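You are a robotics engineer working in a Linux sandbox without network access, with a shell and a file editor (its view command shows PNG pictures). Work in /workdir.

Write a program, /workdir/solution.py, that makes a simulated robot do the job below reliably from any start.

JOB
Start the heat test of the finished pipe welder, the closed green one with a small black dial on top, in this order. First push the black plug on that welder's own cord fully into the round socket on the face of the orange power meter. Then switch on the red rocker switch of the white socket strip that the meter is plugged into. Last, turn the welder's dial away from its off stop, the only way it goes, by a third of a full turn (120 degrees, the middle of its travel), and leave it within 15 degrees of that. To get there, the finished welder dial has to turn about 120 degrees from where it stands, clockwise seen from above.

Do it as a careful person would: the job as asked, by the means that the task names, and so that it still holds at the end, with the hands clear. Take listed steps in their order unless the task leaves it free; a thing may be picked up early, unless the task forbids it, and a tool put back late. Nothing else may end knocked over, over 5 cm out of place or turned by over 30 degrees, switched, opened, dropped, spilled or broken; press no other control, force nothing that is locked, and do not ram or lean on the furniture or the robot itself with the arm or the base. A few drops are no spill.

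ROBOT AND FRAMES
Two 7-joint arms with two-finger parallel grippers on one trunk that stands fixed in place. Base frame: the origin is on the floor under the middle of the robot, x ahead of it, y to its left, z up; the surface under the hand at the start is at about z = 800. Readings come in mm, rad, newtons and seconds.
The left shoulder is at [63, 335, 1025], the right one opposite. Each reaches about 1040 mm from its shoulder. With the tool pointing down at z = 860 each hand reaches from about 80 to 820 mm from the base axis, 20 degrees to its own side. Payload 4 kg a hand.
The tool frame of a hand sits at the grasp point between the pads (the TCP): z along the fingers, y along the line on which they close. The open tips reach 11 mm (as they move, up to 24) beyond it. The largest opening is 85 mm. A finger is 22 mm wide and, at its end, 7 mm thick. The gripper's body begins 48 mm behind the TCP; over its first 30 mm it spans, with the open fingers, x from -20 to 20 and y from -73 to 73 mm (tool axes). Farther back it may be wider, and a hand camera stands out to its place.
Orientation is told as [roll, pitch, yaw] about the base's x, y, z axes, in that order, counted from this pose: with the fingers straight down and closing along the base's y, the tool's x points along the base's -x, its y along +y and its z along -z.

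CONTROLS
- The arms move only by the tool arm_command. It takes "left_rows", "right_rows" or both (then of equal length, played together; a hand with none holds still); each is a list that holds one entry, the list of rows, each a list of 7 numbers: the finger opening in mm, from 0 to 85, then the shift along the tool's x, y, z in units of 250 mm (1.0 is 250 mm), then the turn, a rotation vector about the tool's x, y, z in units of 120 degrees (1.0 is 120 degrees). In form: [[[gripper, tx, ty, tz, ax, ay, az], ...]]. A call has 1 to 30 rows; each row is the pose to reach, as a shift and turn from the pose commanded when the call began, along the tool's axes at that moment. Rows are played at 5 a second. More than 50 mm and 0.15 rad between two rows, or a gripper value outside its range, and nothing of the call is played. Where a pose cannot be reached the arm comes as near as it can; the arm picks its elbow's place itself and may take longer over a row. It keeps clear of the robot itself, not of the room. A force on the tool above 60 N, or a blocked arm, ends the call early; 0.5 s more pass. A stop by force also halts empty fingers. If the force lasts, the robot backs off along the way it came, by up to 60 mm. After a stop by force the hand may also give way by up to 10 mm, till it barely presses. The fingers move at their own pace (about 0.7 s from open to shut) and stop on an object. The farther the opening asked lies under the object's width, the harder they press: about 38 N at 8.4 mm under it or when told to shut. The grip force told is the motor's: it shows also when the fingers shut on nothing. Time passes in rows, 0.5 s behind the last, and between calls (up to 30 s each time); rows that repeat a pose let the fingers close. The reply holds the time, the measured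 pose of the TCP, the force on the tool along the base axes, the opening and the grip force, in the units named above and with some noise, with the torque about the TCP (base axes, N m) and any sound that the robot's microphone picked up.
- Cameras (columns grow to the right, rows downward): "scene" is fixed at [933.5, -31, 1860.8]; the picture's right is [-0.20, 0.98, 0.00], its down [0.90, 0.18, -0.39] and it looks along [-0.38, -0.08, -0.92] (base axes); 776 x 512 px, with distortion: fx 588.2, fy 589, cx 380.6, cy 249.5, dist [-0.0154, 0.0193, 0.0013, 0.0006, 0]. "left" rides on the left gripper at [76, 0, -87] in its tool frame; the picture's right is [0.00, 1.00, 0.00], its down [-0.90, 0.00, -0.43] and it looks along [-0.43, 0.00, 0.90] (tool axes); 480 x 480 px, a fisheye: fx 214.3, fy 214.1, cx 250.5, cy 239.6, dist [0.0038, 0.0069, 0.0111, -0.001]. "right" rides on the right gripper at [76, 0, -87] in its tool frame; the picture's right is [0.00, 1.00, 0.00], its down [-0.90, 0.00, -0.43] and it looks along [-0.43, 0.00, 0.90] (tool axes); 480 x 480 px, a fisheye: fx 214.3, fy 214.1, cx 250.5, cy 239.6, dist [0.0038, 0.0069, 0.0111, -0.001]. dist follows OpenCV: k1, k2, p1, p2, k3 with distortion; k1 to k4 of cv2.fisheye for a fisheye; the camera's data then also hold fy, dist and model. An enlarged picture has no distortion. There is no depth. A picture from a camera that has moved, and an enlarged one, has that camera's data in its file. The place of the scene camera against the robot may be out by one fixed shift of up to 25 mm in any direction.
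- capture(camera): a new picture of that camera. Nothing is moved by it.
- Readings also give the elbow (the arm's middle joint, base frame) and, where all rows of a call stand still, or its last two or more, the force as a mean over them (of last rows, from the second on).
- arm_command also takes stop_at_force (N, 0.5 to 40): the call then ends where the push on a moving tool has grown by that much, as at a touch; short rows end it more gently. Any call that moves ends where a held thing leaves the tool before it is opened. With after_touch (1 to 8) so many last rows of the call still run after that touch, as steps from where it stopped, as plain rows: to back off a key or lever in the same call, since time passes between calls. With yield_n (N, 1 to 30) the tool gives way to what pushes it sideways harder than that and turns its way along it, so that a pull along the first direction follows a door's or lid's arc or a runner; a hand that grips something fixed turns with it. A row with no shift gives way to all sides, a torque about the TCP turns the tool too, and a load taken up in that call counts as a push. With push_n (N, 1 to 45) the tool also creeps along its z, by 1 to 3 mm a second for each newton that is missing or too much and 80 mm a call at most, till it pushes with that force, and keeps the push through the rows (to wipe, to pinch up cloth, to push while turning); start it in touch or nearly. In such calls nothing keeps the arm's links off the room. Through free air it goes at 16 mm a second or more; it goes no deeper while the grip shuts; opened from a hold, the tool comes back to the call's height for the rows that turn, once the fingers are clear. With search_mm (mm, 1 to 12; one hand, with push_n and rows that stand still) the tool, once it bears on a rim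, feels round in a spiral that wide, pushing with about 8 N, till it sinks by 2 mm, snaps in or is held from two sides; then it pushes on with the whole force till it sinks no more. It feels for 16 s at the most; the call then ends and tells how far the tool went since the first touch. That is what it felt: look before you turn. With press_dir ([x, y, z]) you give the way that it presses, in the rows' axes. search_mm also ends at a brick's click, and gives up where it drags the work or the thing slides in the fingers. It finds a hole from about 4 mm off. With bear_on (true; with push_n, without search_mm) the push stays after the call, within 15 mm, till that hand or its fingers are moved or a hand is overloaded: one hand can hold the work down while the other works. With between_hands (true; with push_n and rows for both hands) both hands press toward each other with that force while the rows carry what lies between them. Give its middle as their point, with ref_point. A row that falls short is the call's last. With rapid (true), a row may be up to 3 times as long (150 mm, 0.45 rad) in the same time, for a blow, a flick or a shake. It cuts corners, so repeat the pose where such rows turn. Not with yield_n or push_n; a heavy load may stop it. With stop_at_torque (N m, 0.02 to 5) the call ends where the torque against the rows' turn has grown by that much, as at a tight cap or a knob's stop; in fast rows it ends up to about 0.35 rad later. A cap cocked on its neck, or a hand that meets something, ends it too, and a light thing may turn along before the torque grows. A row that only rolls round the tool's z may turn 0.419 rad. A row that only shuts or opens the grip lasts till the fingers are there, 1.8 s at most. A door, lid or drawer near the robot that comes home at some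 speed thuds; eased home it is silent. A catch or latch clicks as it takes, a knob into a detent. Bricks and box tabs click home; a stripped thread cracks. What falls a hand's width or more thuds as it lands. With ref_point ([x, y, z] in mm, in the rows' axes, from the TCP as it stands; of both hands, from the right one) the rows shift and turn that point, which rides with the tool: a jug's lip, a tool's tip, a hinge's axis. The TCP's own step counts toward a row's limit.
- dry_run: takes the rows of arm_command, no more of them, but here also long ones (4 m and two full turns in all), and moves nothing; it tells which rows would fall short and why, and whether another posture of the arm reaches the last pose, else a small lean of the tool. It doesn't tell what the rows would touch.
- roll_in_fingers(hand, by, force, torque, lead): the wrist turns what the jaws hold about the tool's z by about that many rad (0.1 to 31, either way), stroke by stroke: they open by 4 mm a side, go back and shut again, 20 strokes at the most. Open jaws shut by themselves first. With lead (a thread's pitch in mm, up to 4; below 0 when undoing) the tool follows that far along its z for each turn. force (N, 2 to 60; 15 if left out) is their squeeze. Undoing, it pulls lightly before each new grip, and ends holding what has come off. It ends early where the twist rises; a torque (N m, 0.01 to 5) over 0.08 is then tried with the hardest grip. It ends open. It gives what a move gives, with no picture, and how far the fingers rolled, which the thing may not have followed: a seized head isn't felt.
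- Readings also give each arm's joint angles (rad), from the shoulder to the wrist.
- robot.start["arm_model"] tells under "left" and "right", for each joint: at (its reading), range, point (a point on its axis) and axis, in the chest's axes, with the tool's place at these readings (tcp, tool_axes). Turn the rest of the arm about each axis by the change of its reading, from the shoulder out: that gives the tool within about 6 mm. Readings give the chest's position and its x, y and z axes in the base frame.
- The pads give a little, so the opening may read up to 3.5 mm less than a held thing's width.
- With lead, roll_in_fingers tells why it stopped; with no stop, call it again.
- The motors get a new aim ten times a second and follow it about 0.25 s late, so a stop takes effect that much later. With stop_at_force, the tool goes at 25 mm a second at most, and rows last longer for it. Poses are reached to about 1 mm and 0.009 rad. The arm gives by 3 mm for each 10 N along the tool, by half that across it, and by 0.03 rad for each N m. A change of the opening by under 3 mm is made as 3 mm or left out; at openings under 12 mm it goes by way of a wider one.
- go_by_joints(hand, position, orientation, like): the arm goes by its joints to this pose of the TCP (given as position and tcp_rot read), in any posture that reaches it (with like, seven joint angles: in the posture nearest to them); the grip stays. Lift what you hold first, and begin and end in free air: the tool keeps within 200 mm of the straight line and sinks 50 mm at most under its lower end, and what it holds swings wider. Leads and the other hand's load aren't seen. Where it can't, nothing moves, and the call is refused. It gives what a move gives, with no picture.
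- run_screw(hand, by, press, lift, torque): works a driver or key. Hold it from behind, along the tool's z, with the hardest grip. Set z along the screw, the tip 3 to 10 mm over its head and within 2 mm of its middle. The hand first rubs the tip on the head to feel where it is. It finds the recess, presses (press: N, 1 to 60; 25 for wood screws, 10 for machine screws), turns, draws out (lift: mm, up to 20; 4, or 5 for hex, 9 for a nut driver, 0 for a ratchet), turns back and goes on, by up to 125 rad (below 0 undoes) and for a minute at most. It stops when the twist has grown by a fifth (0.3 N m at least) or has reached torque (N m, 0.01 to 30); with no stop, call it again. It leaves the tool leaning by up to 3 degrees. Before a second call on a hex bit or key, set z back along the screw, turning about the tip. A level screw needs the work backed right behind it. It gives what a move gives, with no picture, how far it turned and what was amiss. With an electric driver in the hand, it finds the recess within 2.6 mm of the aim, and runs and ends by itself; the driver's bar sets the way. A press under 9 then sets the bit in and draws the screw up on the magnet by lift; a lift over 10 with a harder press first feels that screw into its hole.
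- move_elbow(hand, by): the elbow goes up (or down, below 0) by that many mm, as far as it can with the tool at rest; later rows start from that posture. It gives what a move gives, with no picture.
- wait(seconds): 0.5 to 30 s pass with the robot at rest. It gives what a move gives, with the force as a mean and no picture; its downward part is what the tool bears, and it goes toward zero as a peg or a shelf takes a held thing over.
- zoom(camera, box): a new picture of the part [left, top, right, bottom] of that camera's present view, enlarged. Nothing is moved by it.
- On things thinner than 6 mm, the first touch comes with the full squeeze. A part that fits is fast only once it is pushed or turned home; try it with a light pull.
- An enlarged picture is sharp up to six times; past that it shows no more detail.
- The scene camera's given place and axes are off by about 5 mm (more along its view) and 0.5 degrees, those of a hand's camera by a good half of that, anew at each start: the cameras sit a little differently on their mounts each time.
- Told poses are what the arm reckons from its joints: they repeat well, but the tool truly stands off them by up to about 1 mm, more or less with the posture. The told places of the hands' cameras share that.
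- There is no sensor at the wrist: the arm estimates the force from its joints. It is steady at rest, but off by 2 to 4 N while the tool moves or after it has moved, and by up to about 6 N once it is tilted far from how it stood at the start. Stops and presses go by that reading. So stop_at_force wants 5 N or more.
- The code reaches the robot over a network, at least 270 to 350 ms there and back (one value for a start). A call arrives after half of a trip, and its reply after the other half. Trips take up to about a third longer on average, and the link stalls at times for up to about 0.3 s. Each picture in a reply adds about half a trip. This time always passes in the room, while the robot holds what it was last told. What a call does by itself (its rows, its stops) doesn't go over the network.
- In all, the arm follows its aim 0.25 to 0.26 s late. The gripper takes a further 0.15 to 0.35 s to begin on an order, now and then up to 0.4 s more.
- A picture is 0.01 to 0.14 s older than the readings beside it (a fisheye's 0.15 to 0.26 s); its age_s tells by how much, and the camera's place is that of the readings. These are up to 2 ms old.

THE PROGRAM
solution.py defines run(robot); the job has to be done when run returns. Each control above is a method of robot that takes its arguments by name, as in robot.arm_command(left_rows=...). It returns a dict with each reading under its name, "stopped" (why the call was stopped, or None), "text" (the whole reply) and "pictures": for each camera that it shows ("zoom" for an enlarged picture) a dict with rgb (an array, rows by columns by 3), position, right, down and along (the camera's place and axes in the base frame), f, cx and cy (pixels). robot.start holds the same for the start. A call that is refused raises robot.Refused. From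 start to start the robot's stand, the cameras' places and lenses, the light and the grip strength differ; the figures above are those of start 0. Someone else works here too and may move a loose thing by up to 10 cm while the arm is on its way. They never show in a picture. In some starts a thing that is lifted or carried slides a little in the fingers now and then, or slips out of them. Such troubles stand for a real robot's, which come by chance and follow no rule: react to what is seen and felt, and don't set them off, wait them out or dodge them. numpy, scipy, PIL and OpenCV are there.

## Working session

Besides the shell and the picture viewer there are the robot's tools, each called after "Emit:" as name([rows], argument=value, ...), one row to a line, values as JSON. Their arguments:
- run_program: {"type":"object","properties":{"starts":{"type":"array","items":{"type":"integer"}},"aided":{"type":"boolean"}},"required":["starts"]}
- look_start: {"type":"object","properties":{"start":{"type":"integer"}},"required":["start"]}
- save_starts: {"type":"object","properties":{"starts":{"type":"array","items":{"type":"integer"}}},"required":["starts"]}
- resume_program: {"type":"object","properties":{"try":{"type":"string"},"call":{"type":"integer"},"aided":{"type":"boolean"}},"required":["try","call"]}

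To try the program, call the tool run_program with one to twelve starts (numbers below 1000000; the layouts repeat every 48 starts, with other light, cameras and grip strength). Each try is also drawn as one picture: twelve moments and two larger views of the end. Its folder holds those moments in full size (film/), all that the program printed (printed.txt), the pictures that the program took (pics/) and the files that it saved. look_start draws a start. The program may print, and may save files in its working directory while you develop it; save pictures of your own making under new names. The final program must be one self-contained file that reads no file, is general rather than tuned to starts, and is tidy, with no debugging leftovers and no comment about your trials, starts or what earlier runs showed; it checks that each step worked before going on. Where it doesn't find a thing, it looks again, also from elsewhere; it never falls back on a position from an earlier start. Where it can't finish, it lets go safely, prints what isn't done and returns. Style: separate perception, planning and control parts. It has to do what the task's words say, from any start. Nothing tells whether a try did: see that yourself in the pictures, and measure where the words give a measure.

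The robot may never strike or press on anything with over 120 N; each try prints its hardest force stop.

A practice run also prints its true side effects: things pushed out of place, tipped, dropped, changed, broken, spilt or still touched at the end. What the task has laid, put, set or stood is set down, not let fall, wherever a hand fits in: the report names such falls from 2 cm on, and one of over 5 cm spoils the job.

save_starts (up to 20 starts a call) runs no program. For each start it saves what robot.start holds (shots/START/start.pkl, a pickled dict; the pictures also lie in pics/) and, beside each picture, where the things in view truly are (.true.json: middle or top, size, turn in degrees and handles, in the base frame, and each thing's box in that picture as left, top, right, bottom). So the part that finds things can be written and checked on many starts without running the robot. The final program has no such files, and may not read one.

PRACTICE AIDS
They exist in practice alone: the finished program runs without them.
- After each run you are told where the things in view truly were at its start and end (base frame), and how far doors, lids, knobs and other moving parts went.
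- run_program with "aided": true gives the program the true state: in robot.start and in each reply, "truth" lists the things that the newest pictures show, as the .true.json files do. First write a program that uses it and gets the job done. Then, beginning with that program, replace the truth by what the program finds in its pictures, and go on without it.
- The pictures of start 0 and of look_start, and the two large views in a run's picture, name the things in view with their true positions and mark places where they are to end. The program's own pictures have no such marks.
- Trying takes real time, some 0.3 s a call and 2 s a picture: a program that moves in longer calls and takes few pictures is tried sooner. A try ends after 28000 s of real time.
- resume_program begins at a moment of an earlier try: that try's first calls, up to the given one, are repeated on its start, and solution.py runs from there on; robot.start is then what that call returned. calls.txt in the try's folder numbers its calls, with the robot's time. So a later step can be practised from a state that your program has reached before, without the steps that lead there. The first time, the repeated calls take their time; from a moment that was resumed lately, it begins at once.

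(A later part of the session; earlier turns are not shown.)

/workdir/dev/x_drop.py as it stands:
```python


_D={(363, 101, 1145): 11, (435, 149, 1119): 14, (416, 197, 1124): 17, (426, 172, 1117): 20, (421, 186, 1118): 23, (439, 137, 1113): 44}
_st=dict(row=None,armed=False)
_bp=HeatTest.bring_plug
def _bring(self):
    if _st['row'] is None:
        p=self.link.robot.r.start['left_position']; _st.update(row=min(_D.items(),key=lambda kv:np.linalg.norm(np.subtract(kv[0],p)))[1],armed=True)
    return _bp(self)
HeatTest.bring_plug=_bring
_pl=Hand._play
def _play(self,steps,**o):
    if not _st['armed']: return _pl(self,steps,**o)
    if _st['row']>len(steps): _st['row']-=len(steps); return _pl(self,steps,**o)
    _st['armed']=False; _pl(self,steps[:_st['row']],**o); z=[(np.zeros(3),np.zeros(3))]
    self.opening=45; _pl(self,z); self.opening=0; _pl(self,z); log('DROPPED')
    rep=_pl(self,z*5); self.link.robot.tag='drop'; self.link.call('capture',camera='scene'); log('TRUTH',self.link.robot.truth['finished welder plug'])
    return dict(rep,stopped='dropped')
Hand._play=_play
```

```bash
cd /workdir && cat solution.py | sed -n 920,1352p
```

```text
            start = goal
        while path:
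            origin, axes, steps = self.position, self.axes, []
            while path and len(steps) < self.ROWS_PER_CALL:
                turn = Rotation.from_matrix(axes.T @ path[0].axes).as_rotvec(degrees=True)
                if steps and np.linalg.norm(turn) > self.TURN_PER_CALL:
                    break
                shift = axes.T @ (path[0].position - origin)
                gap = np.linalg.norm(shift - (steps[-1][0] if steps else 0))
                if gap > 48:
                    last_shift, last_turn = steps[-1] if steps else (0, 0)
                    share = 40 / gap
                    shift, turn = last_shift + share * (shift - last_shift), last_turn + share * (turn - last_turn)
                else:
                    path.pop(0)
                steps.append((shift, turn))
            if self._play(steps, **options)["stopped"]:
                return False
        return True

    def go(self, *goals, **options):
        if not self.move(*goals, **options):
            raise JobError(f"the {self.side} arm was stopped on its way")

    def travel(self, goal):
        """Goes to a pose by way of a height that is clear of everything on the bench."""
        here, goal = self.pose, drawn_in(self.side, goal)
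        if np.linalg.norm(goal.position - here.position) > 3 or not np.allclose(goal.axes, here.axes, atol=0.03):
            self.go(raised(self.side, here), raised(self.side, goal), goal)

    def go_home(self):
        self.go(raised(self.side, self.pose))
        self.opening = 85.0
        self.travel(self.home)

    def let_go(self):
        if self.opening < 30 and self.width > 2:
            self.grip(self.width + 20)

    def grip(self, opening):
        """Drives the fingers to the opening and gives the width they stop at."""
        self.opening = opening
        self._play([(np.zeros(3), np.zeros(3))])
        return self.width

    def push(self, direction, force, rows=10, **options):
        """Stands still and pushes along a base direction with this force."""
        return self._play([(np.zeros(3), np.zeros(3))] * rows, push_n=force,
                          press_dir=(self.axes.T @ direction).tolist(), **options)

    def roll(self, angle, per_row, settle=0, **options):
        """Turns about the fingers' own line; a positive angle is clockwise seen from behind."""
        count = min(int(abs(angle) / per_row) + 1, self.ROWS_PER_CALL - settle)
        angles = [0.0] * settle + [angle * (i + 1) / count for i in range(count)]
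        return self._play([(np.zeros(3), a * UP) for a in angles], **options)

    def _view(self, picture):
        return View(picture, self.axes @ self.mount_error)

    def look_around(self):
        return self._view(self.link.call("capture", camera=self.side)["pictures"][self.side])

    def look(self, target, radius):
        """An enlarged view of the ball of this radius around a base point."""
        lens = dict(self.lens, position=self.position + self.axes @ self.mount,
                    **{key: self.axes @ axis for key, axis in self.mount_axes.items()})
        box = self._view(lens).box_around(target, radius)
        return self._view(self.link.call("zoom", camera=self.side, box=box)["pictures"]["zoom"])

    def calibrate(self):
        """Corrects the camera's told place by where it sees the hand's own fingers."""
        view = View(self.look(self.frame.point(z=15), 42).picture)
        fingers = find_fingers(view, self.frame, self.width)
        if fingers and fingers.score > self.mount_score:
            self.mount_error, self.mount_score = self.frame.within(fingers).origin, fingers.score


# ======================================================================================
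# The job
# ======================================================================================

class HeatTest:
    """The three steps, each checked before the next begins."""

    def __init__(self, robot):
        self.link = Link(robot)
        self.hands = {side: Hand(self.link, side) for side in SHOULDERS}
        self.socket = self.rocker = self.welder = None
        self.first_maps = []        # overviews from before anything was touched
        self.bench = None           # the one in which the plug was found
        self.first_trace = None     # the welder's cord in it
        self.place = None           # where the plug is laid to change the grip
        self.holder = None          # the hand that holds the plug
        self.held = None            # the plug's pose in that hand's frame
        self.last_held_at = None

    # ---------------------------------------------------------------- looking for things

    def use(self, side):
        """Gives this hand the bench to itself."""
        for other in self.hands.values():
            if other.side != side:
                other.travel(rest_pose(other.side))
        return self.hands[side]

    def search(self, name, sides, finder):
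        """Looks from one vantage after another until the finder gives the thing."""
        for number, side in product(range(len(vantages("left"))), sides):
            hand = self.use(side)
            hand.travel(vantages(side)[number])
            found = finder(hand, hand.look_around())
            if found:
                return found
        raise JobError(f"the {name} is nowhere to be seen")

    def search_spots(self, name, sides, spots, finder, size):
        def at_spots(hand, overview):
            if self.bench is None:
                self.first_maps.append(BenchMap(overview))
            return next(filter(None, (finder(hand.look(spot, size), spot, 25) for spot in spots(overview))), None)
        return self.search(name, sides, at_spots)

    def search_socket(self):
        self.socket = self.search_spots("meter's socket", ("left", "right"), socket_spots, find_socket, 85)

    def search_rocker(self):
        def near_meter(view):
            return [spot for spot in rocker_spots(view) if level_distance(spot, self.socket.origin) < 250]
        self.rocker = self.search_spots("strip's rocker", ("left", "right"), near_meter, find_rocker, 55)

    def search_welder(self):
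        self.welder = self.search_spots("finished welder", ("right", "left"), dial_spots, find_welder, 90)

    def search_plug(self):
        self.search_welder()
        return self.search("welder's plug", ("right", "left"), self.plug_on_cord)

    def plug_on_cord(self, hand, overview):
        """Looks along the welder's cord for its plug: from the far end, or from where it was last held."""
        bench = BenchMap(overview)
        trace = bench.trace_cord(self.welder)
        places = bench.places_along(trace, 70)
        if self.last_held_at is not None:
            places.sort(key=lambda point: level_distance(point, self.last_held_at))
        for point in places[:14]:
            view = hand.look(point, 115)
            plug = find_plug(view, point, 75)
            if plug and bench.is_on_cord(trace, plug) and not self.may_be_other_plug(view, plug):
                if self.bench is None:
                    self.bench, self.first_trace, self.place = bench, trace, ready_place(bench, plug)
                return plug
        return None

    def may_be_other_plug(self, view, plug):
        """Once moved, the cord may cross others. From then on a plug is trusted only where
        this cord lay at first, or where the first overviews showed none."""
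        if self.bench is None or self.bench.is_on_cord(self.first_trace, plug):
            return False
        verdicts = {first.shows_no_plug(view.at_level(plug.point(-12), PLUG_Z)) for first in self.first_maps}
        return verdicts - {None} != {True}

    # ---------------------------------------------------------------- handling the plug

    def holds_plug(self):
        if self.holder:
            self.last_held_at = self.holder.position
            if abs(self.holder.width - PLUG_WIDTH) > 3:
                self.holder = self.held = None
        return self.holder is not None

    def look_over(self, hand, plug, lean):
        """Brings the open hand over the plug and finds it anew."""
        hand.opening = 50
        hand.travel(grasp_pose(hand.side, plug, lean).shifted(130 * UP - 40 * plug.axes[:, 0]))
        hand.calibrate()
        return find_plug(hand.look(plug.origin, 90), plug.origin, 35)

    def grasp(self, hand, plug, lean):
        hand.go(grasp_pose(hand.side, plug, lean).shifted(35 * UP))
        plug = find_plug(hand.look(plug.point(-12), 48), plug.origin, 12)
        if not plug:
            return False
        grasp = grasp_pose(hand.side, plug, lean)
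        hand.opening = 40
        hand.move(grasp.shifted(20 * UP), grasp, step=12, stop_at_force=10)
        hand.grip(0)
        self.holder, self.held = hand, gripped(plug, replace(grasp, position=hand.position))
        if not self.holds_plug():
            hand.grip(50)
        return self.holds_plug()

    def carry(self, *path):
        """Moves the hand with the plug; False if it has lost it."""
        arrived = self.holder.move(*path, step=20)
        if not arrived and self.holds_plug():
            arrived = self.holder.move(path[-1], step=20)
        return self.holds_plug() and arrived

    def lay_down(self):
        """Lays the held plug on its ready place and tells how it lies there, if that can be seen."""
        hand, here = self.holder, self.holder.pose
        down = laying_pose(hand.side, self.held, self.place)
        if level_distance(here.position, down.position) < 250:
            path = [drawn_in(hand.side, here.shifted(35 * UP)), down.shifted(35 * UP)]
        else:
            path = carry_path(down.shifted(60 * UP), here.shifted(60 * UP), hand.side)[::-1]
        if not self.carry(*path):
            return None
        hand.move(down, step=10, stop_at_force=8)
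        hand.grip(45)
        self.holder = self.held = None
        hand.go(drawn_in(hand.side, hand.pose.shifted(100 * UP)))
        plug = find_plug(hand.look(self.place.origin, 110), self.place.origin, 70)
        self.place = allowing_for_spring(self.place, plug) if plug else self.place
        return plug

    def take_plug(self, plug):
        """Ends with the plug in the left hand, gripped for plugging in."""
        for _ in range(10):
            plug = plug or self.search_plug()
            if self.place is None:
                raise JobError("there is no free place to change the grip on the plug")
            ready = lies_ready(self.bench, plug)
            side, lean = ("left", READY_LEAN) if ready else steep_grip(plug, self.place)
            hand = self.use(side)
            plug = self.look_over(hand, plug, lean)
            if not plug or not self.grasp(hand, plug, lean):
                plug = None
            elif ready:
                return
            else:
                plug = self.lay_down()
        raise JobError("the plug could not be picked up")

    # ---------------------------------------------------------------- plugging in

    def bring_plug(self):
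        """Carries the plug over the socket and finds that anew."""
        hand = self.holder
        path = carry_path(hand.pose.shifted(60 * UP), sighting_pose(self.held, self.socket, 70, -25), "left")
        if not self.carry(*path, sighting_pose(self.held, self.socket, 45)):
            return False
        for radius in (30, 115):
            socket = find_socket(hand.look(self.socket.point(z=10), radius + 35), self.socket.origin, radius)
            if socket:
                self.socket = socket
                return True
        return False

    def sight_pins(self, ahead):
        """Holds the pins over the socket and measures both; gives the plug's pose in the tool's frame."""
        hand = self.holder
        hand.move(sighting_pose(self.held, self.socket, 14, ahead), step=15, stop_at_force=12)
        expected = self.held.carried_by(hand.frame)
        self.socket = refind_socket(hand.look(self.socket.point(z=5), 32), self.socket) or self.socket
        plug = find_held_plug(hand.look(expected.point(-6), 36), expected)
        return plug and plug.within(hand.frame)

    def pin_tips(self):
        """Where the tips of the held plug's pins are in the socket's frame."""
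        tips = self.held.carried_by(self.holder.frame).point(PIN_LENGTH)
        return self.socket.axes.T @ (tips - self.socket.origin)

    def line_up(self):
        """Looks at how the plug sits in the fingers until two results agree, then brings it over the slots."""
        known = [self.held]
        for ahead in (5, 8, 2, 11):
            plug = self.sight_pins(ahead)
            if not self.holds_plug():
                return False
            if plug and any(same_grip(plug, other) for other in known):
                self.held = plug
                break
            known += [plug] if plug else []
            self.held = max(known, key=lambda held: held.score)
        pose = plugging_pose(self.held, self.socket)
        if pose:
            self.holder.move(pose, step=8, stop_at_force=12)
        return pose is not None and self.holds_plug()

    def push_in(self):
        """Feels for the slots gently, and pushes hard only once the pins are in them."""
        hand = self.holder
        self.link.sounds.clear()
        hand.push(-UP, 14, search_mm=3)
        tips = self.pin_tips()
        for _ in range(2 if tips[2] < -2.5 and np.hypot(*tips[:2]) < 6 else 0):
            if not self.link.heard("snap"):
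                hand.push(-UP, 45, rows=15)
        if self.link.heard("snap") or self.pin_tips()[2] < 3 - PIN_LENGTH:
            return True
        hand.move(hand.pose.shifted((12 - self.pin_tips()[2]) * UP), step=6)
        return False

    def look_at_gap(self, hand, grip):
        """Backs off from the plug and gives its gap to the socket; None if it does not stand there."""
        for back in (70, 90, 55):
            hand.go(grip.shifted(-back * grip.axes[:, 2]), step=20)
            gap = plug_gap(hand.look(self.socket.point(z=8), 45), self.socket)
            if gap is not None:
                return gap
        return None

    def release_plug(self):
        """Lets go and tells whether the plug is in the socket; if it stands proud, pushes it again."""
        hand = self.holder
        self.holder = self.held = None
        for pushes_left in (2, 1, 0):
            grip = hand.pose
            hand.grip(45)
            gap = self.look_at_gap(hand, grip)
            if gap is None or gap < (3.0 if self.link.heard("snap") else 1.5):
                return gap is not None
            if pushes_left:
                hand.move(grip.shifted(gap / 2 * UP), step=12, stop_at_force=10)
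                hand.grip(0)
                hand.push(-UP, 45, rows=20)
        raise JobError("the plug does not go fully into the socket")

    def insert_plug(self):
        return any(self.holds_plug() and self.line_up() and self.push_in() for _ in range(3))

    def plug_in(self):
        self.search_socket()
        self.search_rocker()
        plug = None
        for _ in range(4):
            self.take_plug(plug)
            if self.bring_plug() and self.insert_plug() and self.release_plug():
                return
            plug = self.lay_down() if self.holds_plug() else None
            self.search_socket()
        raise JobError("the plug did not go into the socket")

    # ---------------------------------------------------------------- switching on

    def meter_is_on(self, hand):
        for height in (200, 140):
            hand.travel(top_view(hand.side, self.socket.point(-40), height))
            view = hand.look(self.socket.point(-20), 85)
            socket = find_socket(view, self.socket.origin, 20)
            if socket:
                return display_is_on(view, socket)
        return self.link.heard("click")

    def switch_on(self):
        hand = self.use("left")
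        for force in (15, 28, 42, 42):
            hand.travel(top_view("left", self.rocker.origin, 180))
            rocker = find_rocker(hand.look(self.rocker.origin, 50), self.rocker.origin, 22)
            if not rocker:
                self.search_rocker()
                continue
            self.link.sounds.clear()
            press, hand.opening = press_pose(rocker), 0
            hand.travel(press.shifted(40 * UP))
            hand.move(press.shifted(4 * UP), step=15, stop_at_force=10)
            hand.push(-UP, force, rows=5)
            hand.go(press.shifted(40 * UP))
            if self.meter_is_on(hand):
                return
        raise JobError("the meter's display stays blank")

    # ---------------------------------------------------------------- turning the dial

    def read_dial(self, hand):
        """Looks down on the welder; gives the picture and the dial's pointer."""
        for _ in range(3):
            hand.travel(top_view(hand.side, self.welder.origin, 100))
            view = hand.look(self.welder.origin, 80)
            welder = find_welder(view, self.welder.origin, 25)
            if welder:
                self.welder = welder
                return view, find_pointer(view, welder)
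            self.search_welder()
            self.use(hand.side)
        raise JobError("the dial cannot be read")

    def twist(self, hand, pointer, angle, push):
        """Takes the dial by its ridge and turns it, pressing down so that the welder stays put."""
        grip = dial_pose(self.welder, pointer)
        if stretch(hand.side, grip) > FULL_REACH + 6:
            raise JobError("the dial is out of reach")
        above = [drawn_in(hand.side, grip.shifted(height * UP), FULL_REACH + 3) for height in (70, 25)]
        hand.go(*above)
        hand.move(grip, step=10, stop_at_force=8)
        if hand.position[2] < grip.position[2] + 3.5 and abs(hand.grip(0) - RIDGE_WIDTH) < 4:
            hand.roll(angle, 8, settle=4, push_n=push)
        hand.grip(30)
        hand.go(drawn_in(hand.side, hand.pose.shifted(30 * UP), FULL_REACH + 3))

    def set_dial(self):
        hand = self.use("right")
        hand.opening = 30
        for push in (17, 22, 28, 28, None):
            view, pointer = self.read_dial(hand)
            error = dial_error(self.welder, pointer)
            if abs(error) < DIAL_TOLERANCE / 2 or push is None:
                break
            self.twist(hand, pointer, error, push)
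        if abs(error) > DIAL_TOLERANCE:
            raise JobError(f"the dial stands {abs(error):.0f} degrees off the middle of its travel")
        if not lamp_is_lit(view, self.welder):
            print("The dial is set, but the welder's heating lamp is dark.")

    # ---------------------------------------------------------------- ending

    def clear_hands(self):
        """Lays down what is held, opens the fingers and takes both hands back to where they began."""
        steps = [self.lay_down] if self.holds_plug() else []
        for hand in sorted(self.hands.values(), key=lambda hand: hand.position[2]):
            steps += [hand.let_go, hand.go_home]
        for step in steps:
            try:
                step()
            except (JobError, self.link.robot.Refused) as error:
                print(f"While clearing the hands: {error}")


def run(robot):
    test = HeatTest(robot)
    steps = [("push the plug into the meter", test.plug_in), ("switch the strip on", test.switch_on),
             ("turn the dial", test.set_dial)]
    try:
        while steps:
            steps[0][1]()
            print(f"Done: {steps.pop(0)[0]}.")
    except (JobError, robot.Refused) as error:
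        print(f"Stopped: {error}.")
    finally:
        if steps:
            print(f"Not done: {', '.join(name for name, _ in steps)}.")
        test.clear_hands()
```

```bash
cd /workdir && python -c "
from PIL import Image
ims=[Image.open(f'runs/027_start104/pics/{n}_zoom.png').convert('RGB').resize((520,520)) for n in ('052','060','063','071','074','084')]
W=Image.new('RGB',(1560,1040))
for i,im in enumerate(ims): W.paste(im,((i%3)*520,(i//3)*520))
W.save('dev/check104.png')
"; ls dev; cat dev/mkdrop.py; cat build.sh
```

```text
a.png
b.png
check104.png
collect.py
dialtest.py
ds.py
exp.py
harness.py
lg.sh
lib0.py
lib1.py
lib2.py
log.txt
mk_plugset.py
mkdrop.py
mont.py
pl.py
plugset.pkl
sheet.py
t_cal.py
t_dark.py
t_fing.py
t_gap.py
t_h10.py
t_h11.py
t_h9.py
t_held.py
t_held2.py
t_held3.py
t_held4.py
t_held5.py
t_held6.py
t_held7.py
t_held8.py
t_lost.py
t_p3.py
t_p4.py
t_p5.py
t_plug.py
t_plug2.py
t_rest.py
t_spots.py
t_spots2.py
t_weld.py
t_weld2.py
top.py
trace.py
x_drop.py
x_held.py
import pickle,sys
D={tuple(round(x) for x in pickle.load(open(f'/workdir/shots/{s}/start.pkl','rb'))['left_position']):row for s,row in eval(sys.argv[1]).items()}
open('/workdir/dev/x_drop.py','w').write(f'''

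_D={D}
_st=dict(row=None,armed=False)
_bp=HeatTest.bring_plug
def _bring(self):
    if _st['row'] is None:
        p=self.link.robot.r.start['left_position']; _st.update(row=min(_D.items(),key=lambda kv:np.linalg.norm(np.subtract(kv[0],p)))[1],armed=True)
    return _bp(self)
HeatTest.bring_plug=_bring
_pl=Hand._play
def _play(self,steps,**o):
    if not _st['armed']: return _pl(self,steps,**o)
    if _st['row']>len(steps): _st['row']-=len(steps); return _pl(self,steps,**o)
    _st['armed']=False; _pl(self,steps[:_st['row']],**o); z=[(np.zeros(3),np.zeros(3))]
    self.opening=45; _pl(self,z); self.opening=0; _pl(self,z); log('DROPPED')
    rep=_pl(self,z*5); self.link.robot.tag='drop'; self.link.call('capture',camera='scene'); log('TRUTH',self.link.robot.truth['finished welder plug'])
    return dict(rep,stopped='dropped')
Hand._play=_play
''')
#!/bin/sh
# build.sh        -> final program;  build.sh dev [extra.py] -> with logging
cd /workdir
cat src/a_head.py src/b0_view.py src/b1_perception.py src/c_plan.py src/d_control.py src/e_job.py > solution.py
if [ "$1" = dev ]; then shift; cat dev/harness.py dev/trace.py "$@" >> solution.py; fi
python -m pyflakes solution.py 2>/dev/null; python -m py_compile solution.py
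```

View /workdir/dev/check104.png

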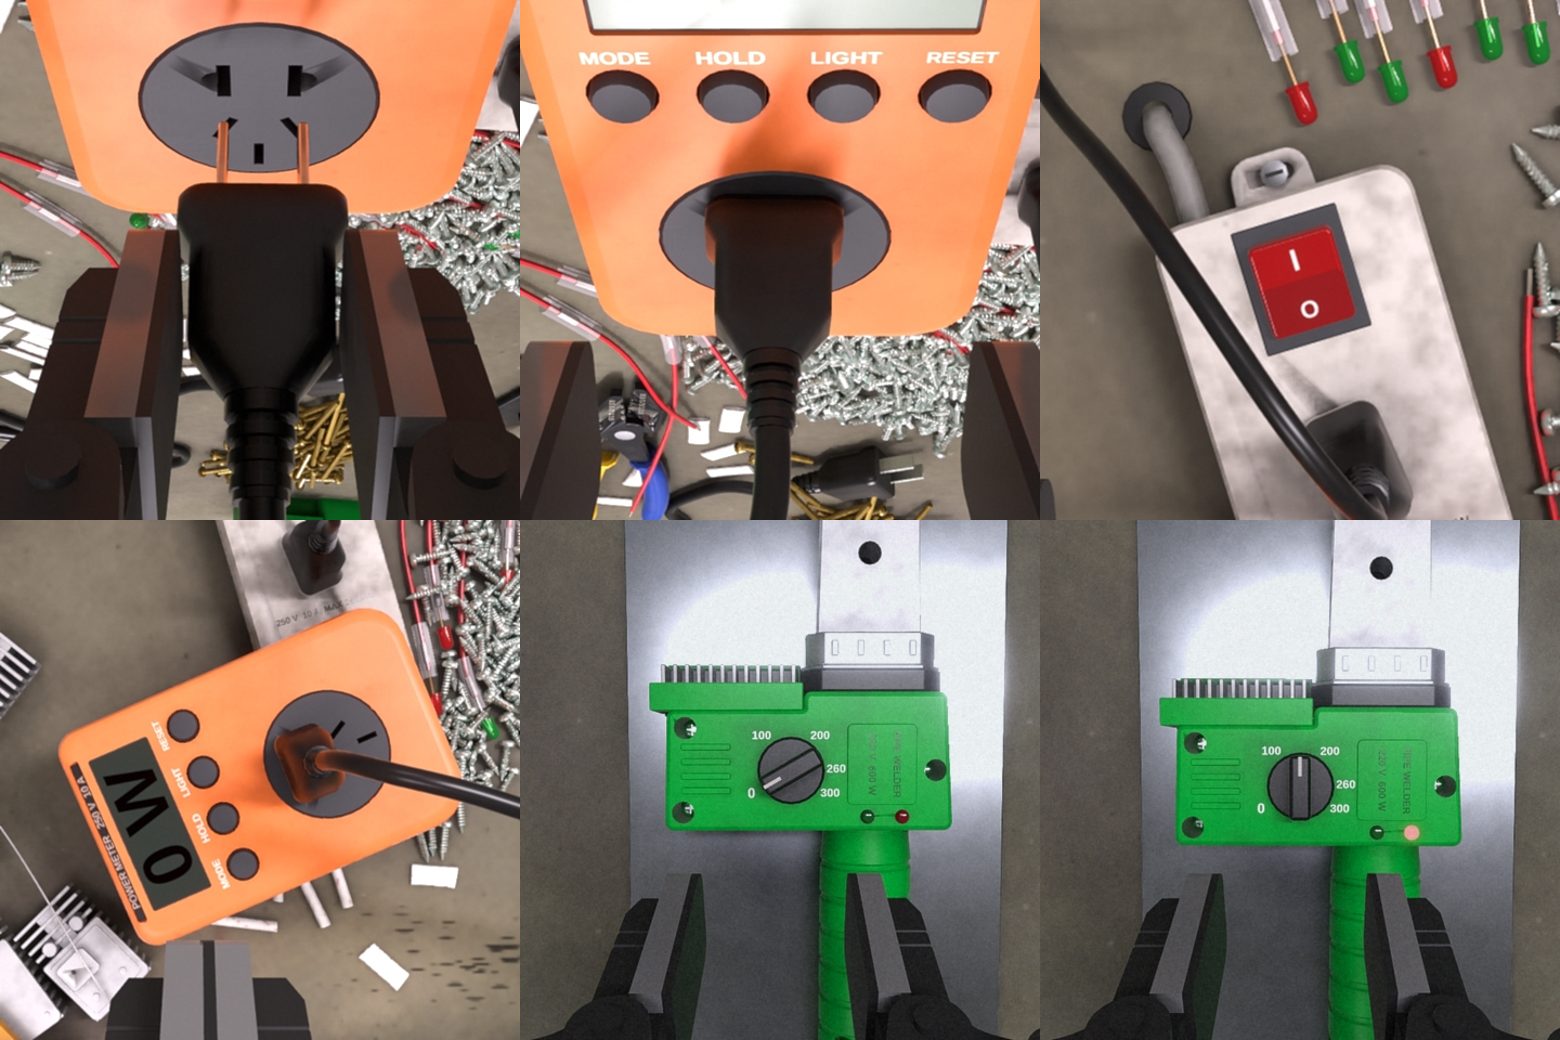

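```bash
cd /workdir && ls runs/027_start104/film; cat start0/pics/000_scene.json | head -40; ls start0 start0/pics shots/0 shots/0/pics; cat shots/0/pics/000_scene.true.json | head -120
```

```text
00_0s.png
01_12s.png
02_26s.png
03_38s.png
04_52s.png
05_65s.png
06_91s.png
07_104s.png
08_119s.png
09_139s.png
10_156s.png
11_165s.png
{"position": [933.5, -31.0, 1860.8], "right": [-0.1969, 0.9804, 0.0], "down": [0.9031, 0.1813, -0.3892], "along": [-0.3816, -0.0766, -0.9211], "f": 588.2, "cx": 380.6, "cy": 249.5, "fy": 589.0, "dist": [-0.0154, 0.0193, 0.0013, 0.0006, 0], "model": "radial", "age_s": 0.105}shots/0:
pics
start.pkl

shots/0/pics:
000_left.json
000_left.png
000_left.true.json
000_right.json
000_right.png
000_right.true.json
000_scene.json
000_scene.png
000_scene.true.json

start0:
pics

start0/pics:
000_left.json
000_left.png
000_right.json
000_right.png
000_scene.json
000_scene.png
{"time_s": 0.0, "things": [{"name": "finished welder plug", "centre": [787.0, -315.0, 808.0], "size": [16.0, 24.0, 56.0], "yaw": -2.0, "tilt": 90, "foot_top_z": [800.0, 816.0], "box": [227, 365, 243, 398]}, {"name": "power meter", "centre": [605.0, 304.0, 832.0], "size": [128.0, 82.0, 49.0], "yaw": -67.0, "tilt": 0, "foot_top_z": [808.0, 857.0], "box": [564, 313, 650, 374]}, {"name": "socket strip switch", "centre": [725.0, 296.0, 826.0], "handles": [[731.0, 298.0, 829.0], [719.0, 294.0, 827.0]], "moves": "turns", "axis": [-0.29, 0.96, 0.0], "pivot": [726.0, 296.0, 824.0], "now": -11.0, "shut_open": [-11.0, 11.0], "box": [586, 408, 600, 421]}, {"name": "finished welder dial", "centre": [766.0, -437.0, 853.0], "handles": [[766.0, -437.0, 854.0]], "moves": "turns", "axis": [0.0, 0.0, -1.0], "pivot": [766.0, -437.0, 845.0], "now": 0.0, "shut_open": [0.0, 240.0], "box": [159, 345, 174, 358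]}, {"name": "screwdriver direction switch", "centre": [441.0, -280.0, 834.0], "handles": [[441.0, -280.0, 837.0]], "moves": "slides", "axis": [0.03, -1.0, 0.0], "now": 0.0, "shut_open": [0.0, 7.0], "box": [300, 202, 305, 207]}, {"name": "screwdriver cross bit", "centre": [439.0, -205.0, 816.0], "moves": "turns", "axis": [0.03, -1.0, 0.0], "pivot": [439.0, -210.0, 816.0], "now": -0.0, "shut_open": [0.0, 360.0], "box": [333, 212, 352, 217]}, {"name": "cordless screwdriver", "centre": [442.0, -295.0, 816.0], "size": [150.0, 31.0, 31.0], "yaw": -88.0, "tilt": 0, "foot_top_z": [800.0, 831.0], "box": [257, 195, 334, 218]}, {"name": "thermostat capillary", "centre": [450.0, 159.0, 824.0], "corners": [[455.0, 214.0, 831.0], [455.0, 214.0, 831.0], [436.0, 107.0, 814.0], [436.0, 107.0, 814.0]], "top_z": 831.0, "box": [501, 242, 558, 259]}, {"name": "brown core sleeve", "centre": [440.0, 165.0, 823.0], "size": [17.0, 6.0, 6.0], "yaw": 152.0, "tilt": 17, "foot_top_z": [818.0, 829.0], "box": [528, 245, 535, 252]}, {"name": "cord brown core", "centre": [461.0, 157.0, 823.0], "corners": [[506.0, 116.0, 813.0], [441.0, 207.0, 823.0], [432.0, 176.0, 816.0], [506.0, 116.0, 813.0]], "top_z": 830.0, "box": [501, 245, 552, 278]}, {"name": "thermostat", "centre": [435.0, 93.0, 815.0], "size": [31.0, 23.0, 30.0], "yaw": 87.0, "tilt": 0, "foot_top_z": [800.0, 830.0], "box": [484, 233, 501, 250]}, {"name": "short red lamp lead", "centre": [464.0, 197.0, 826.0], "corners": [[490.0, 193.0, 836.0], [453.0, 209.0, 827.0], [450.0, 195.0, 824.0], [469.0, 181.0, 812.0]], "top_z": 836.0, "box": [537, 255, 556, 273]}, {"name": "short lead sleeve", "centre": [469.0, 205.0, 829.0], "size": [20.0, 6.0, 6.0], "yaw": -22.0, "tilt": 44, "foot_top_z": [823.0, 836.0], "box": [549, 259, 556, 269]}, {"name": "long-nose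 pliers moving arm", "centre": [465.0, -150.0, 805.0], "moves": "turns", "axis": [0.0, 0.0, 1.0], "pivot": [518.0, -135.0, 800.0], "now": 0.0, "shut_open": [0.0, -14.0], "box": [361, 209, 372, 289]}, {"name": "long red lamp lead", "centre": [502.0, 166.0, 825.0], "corners": [[547.0, 147.0, 821.0], [458.0, 177.0, 812.0], [458.0, 177.0, 812.0], [547.0, 147.0, 821.0]], "top_z": 829.0, "box": [515, 259, 537, 300]}, {"name": "cord blue core", "centre": [509.0, 147.0, 823.0], "corners": [[538.0, 154.0, 824.0], [508.0, 166.0, 824.0], [500.0, 135.0, 824.0], [505.0, 116.0, 811.0]], "top_z": 825.0, "box": [501, 274, 529, 295]}]}
```

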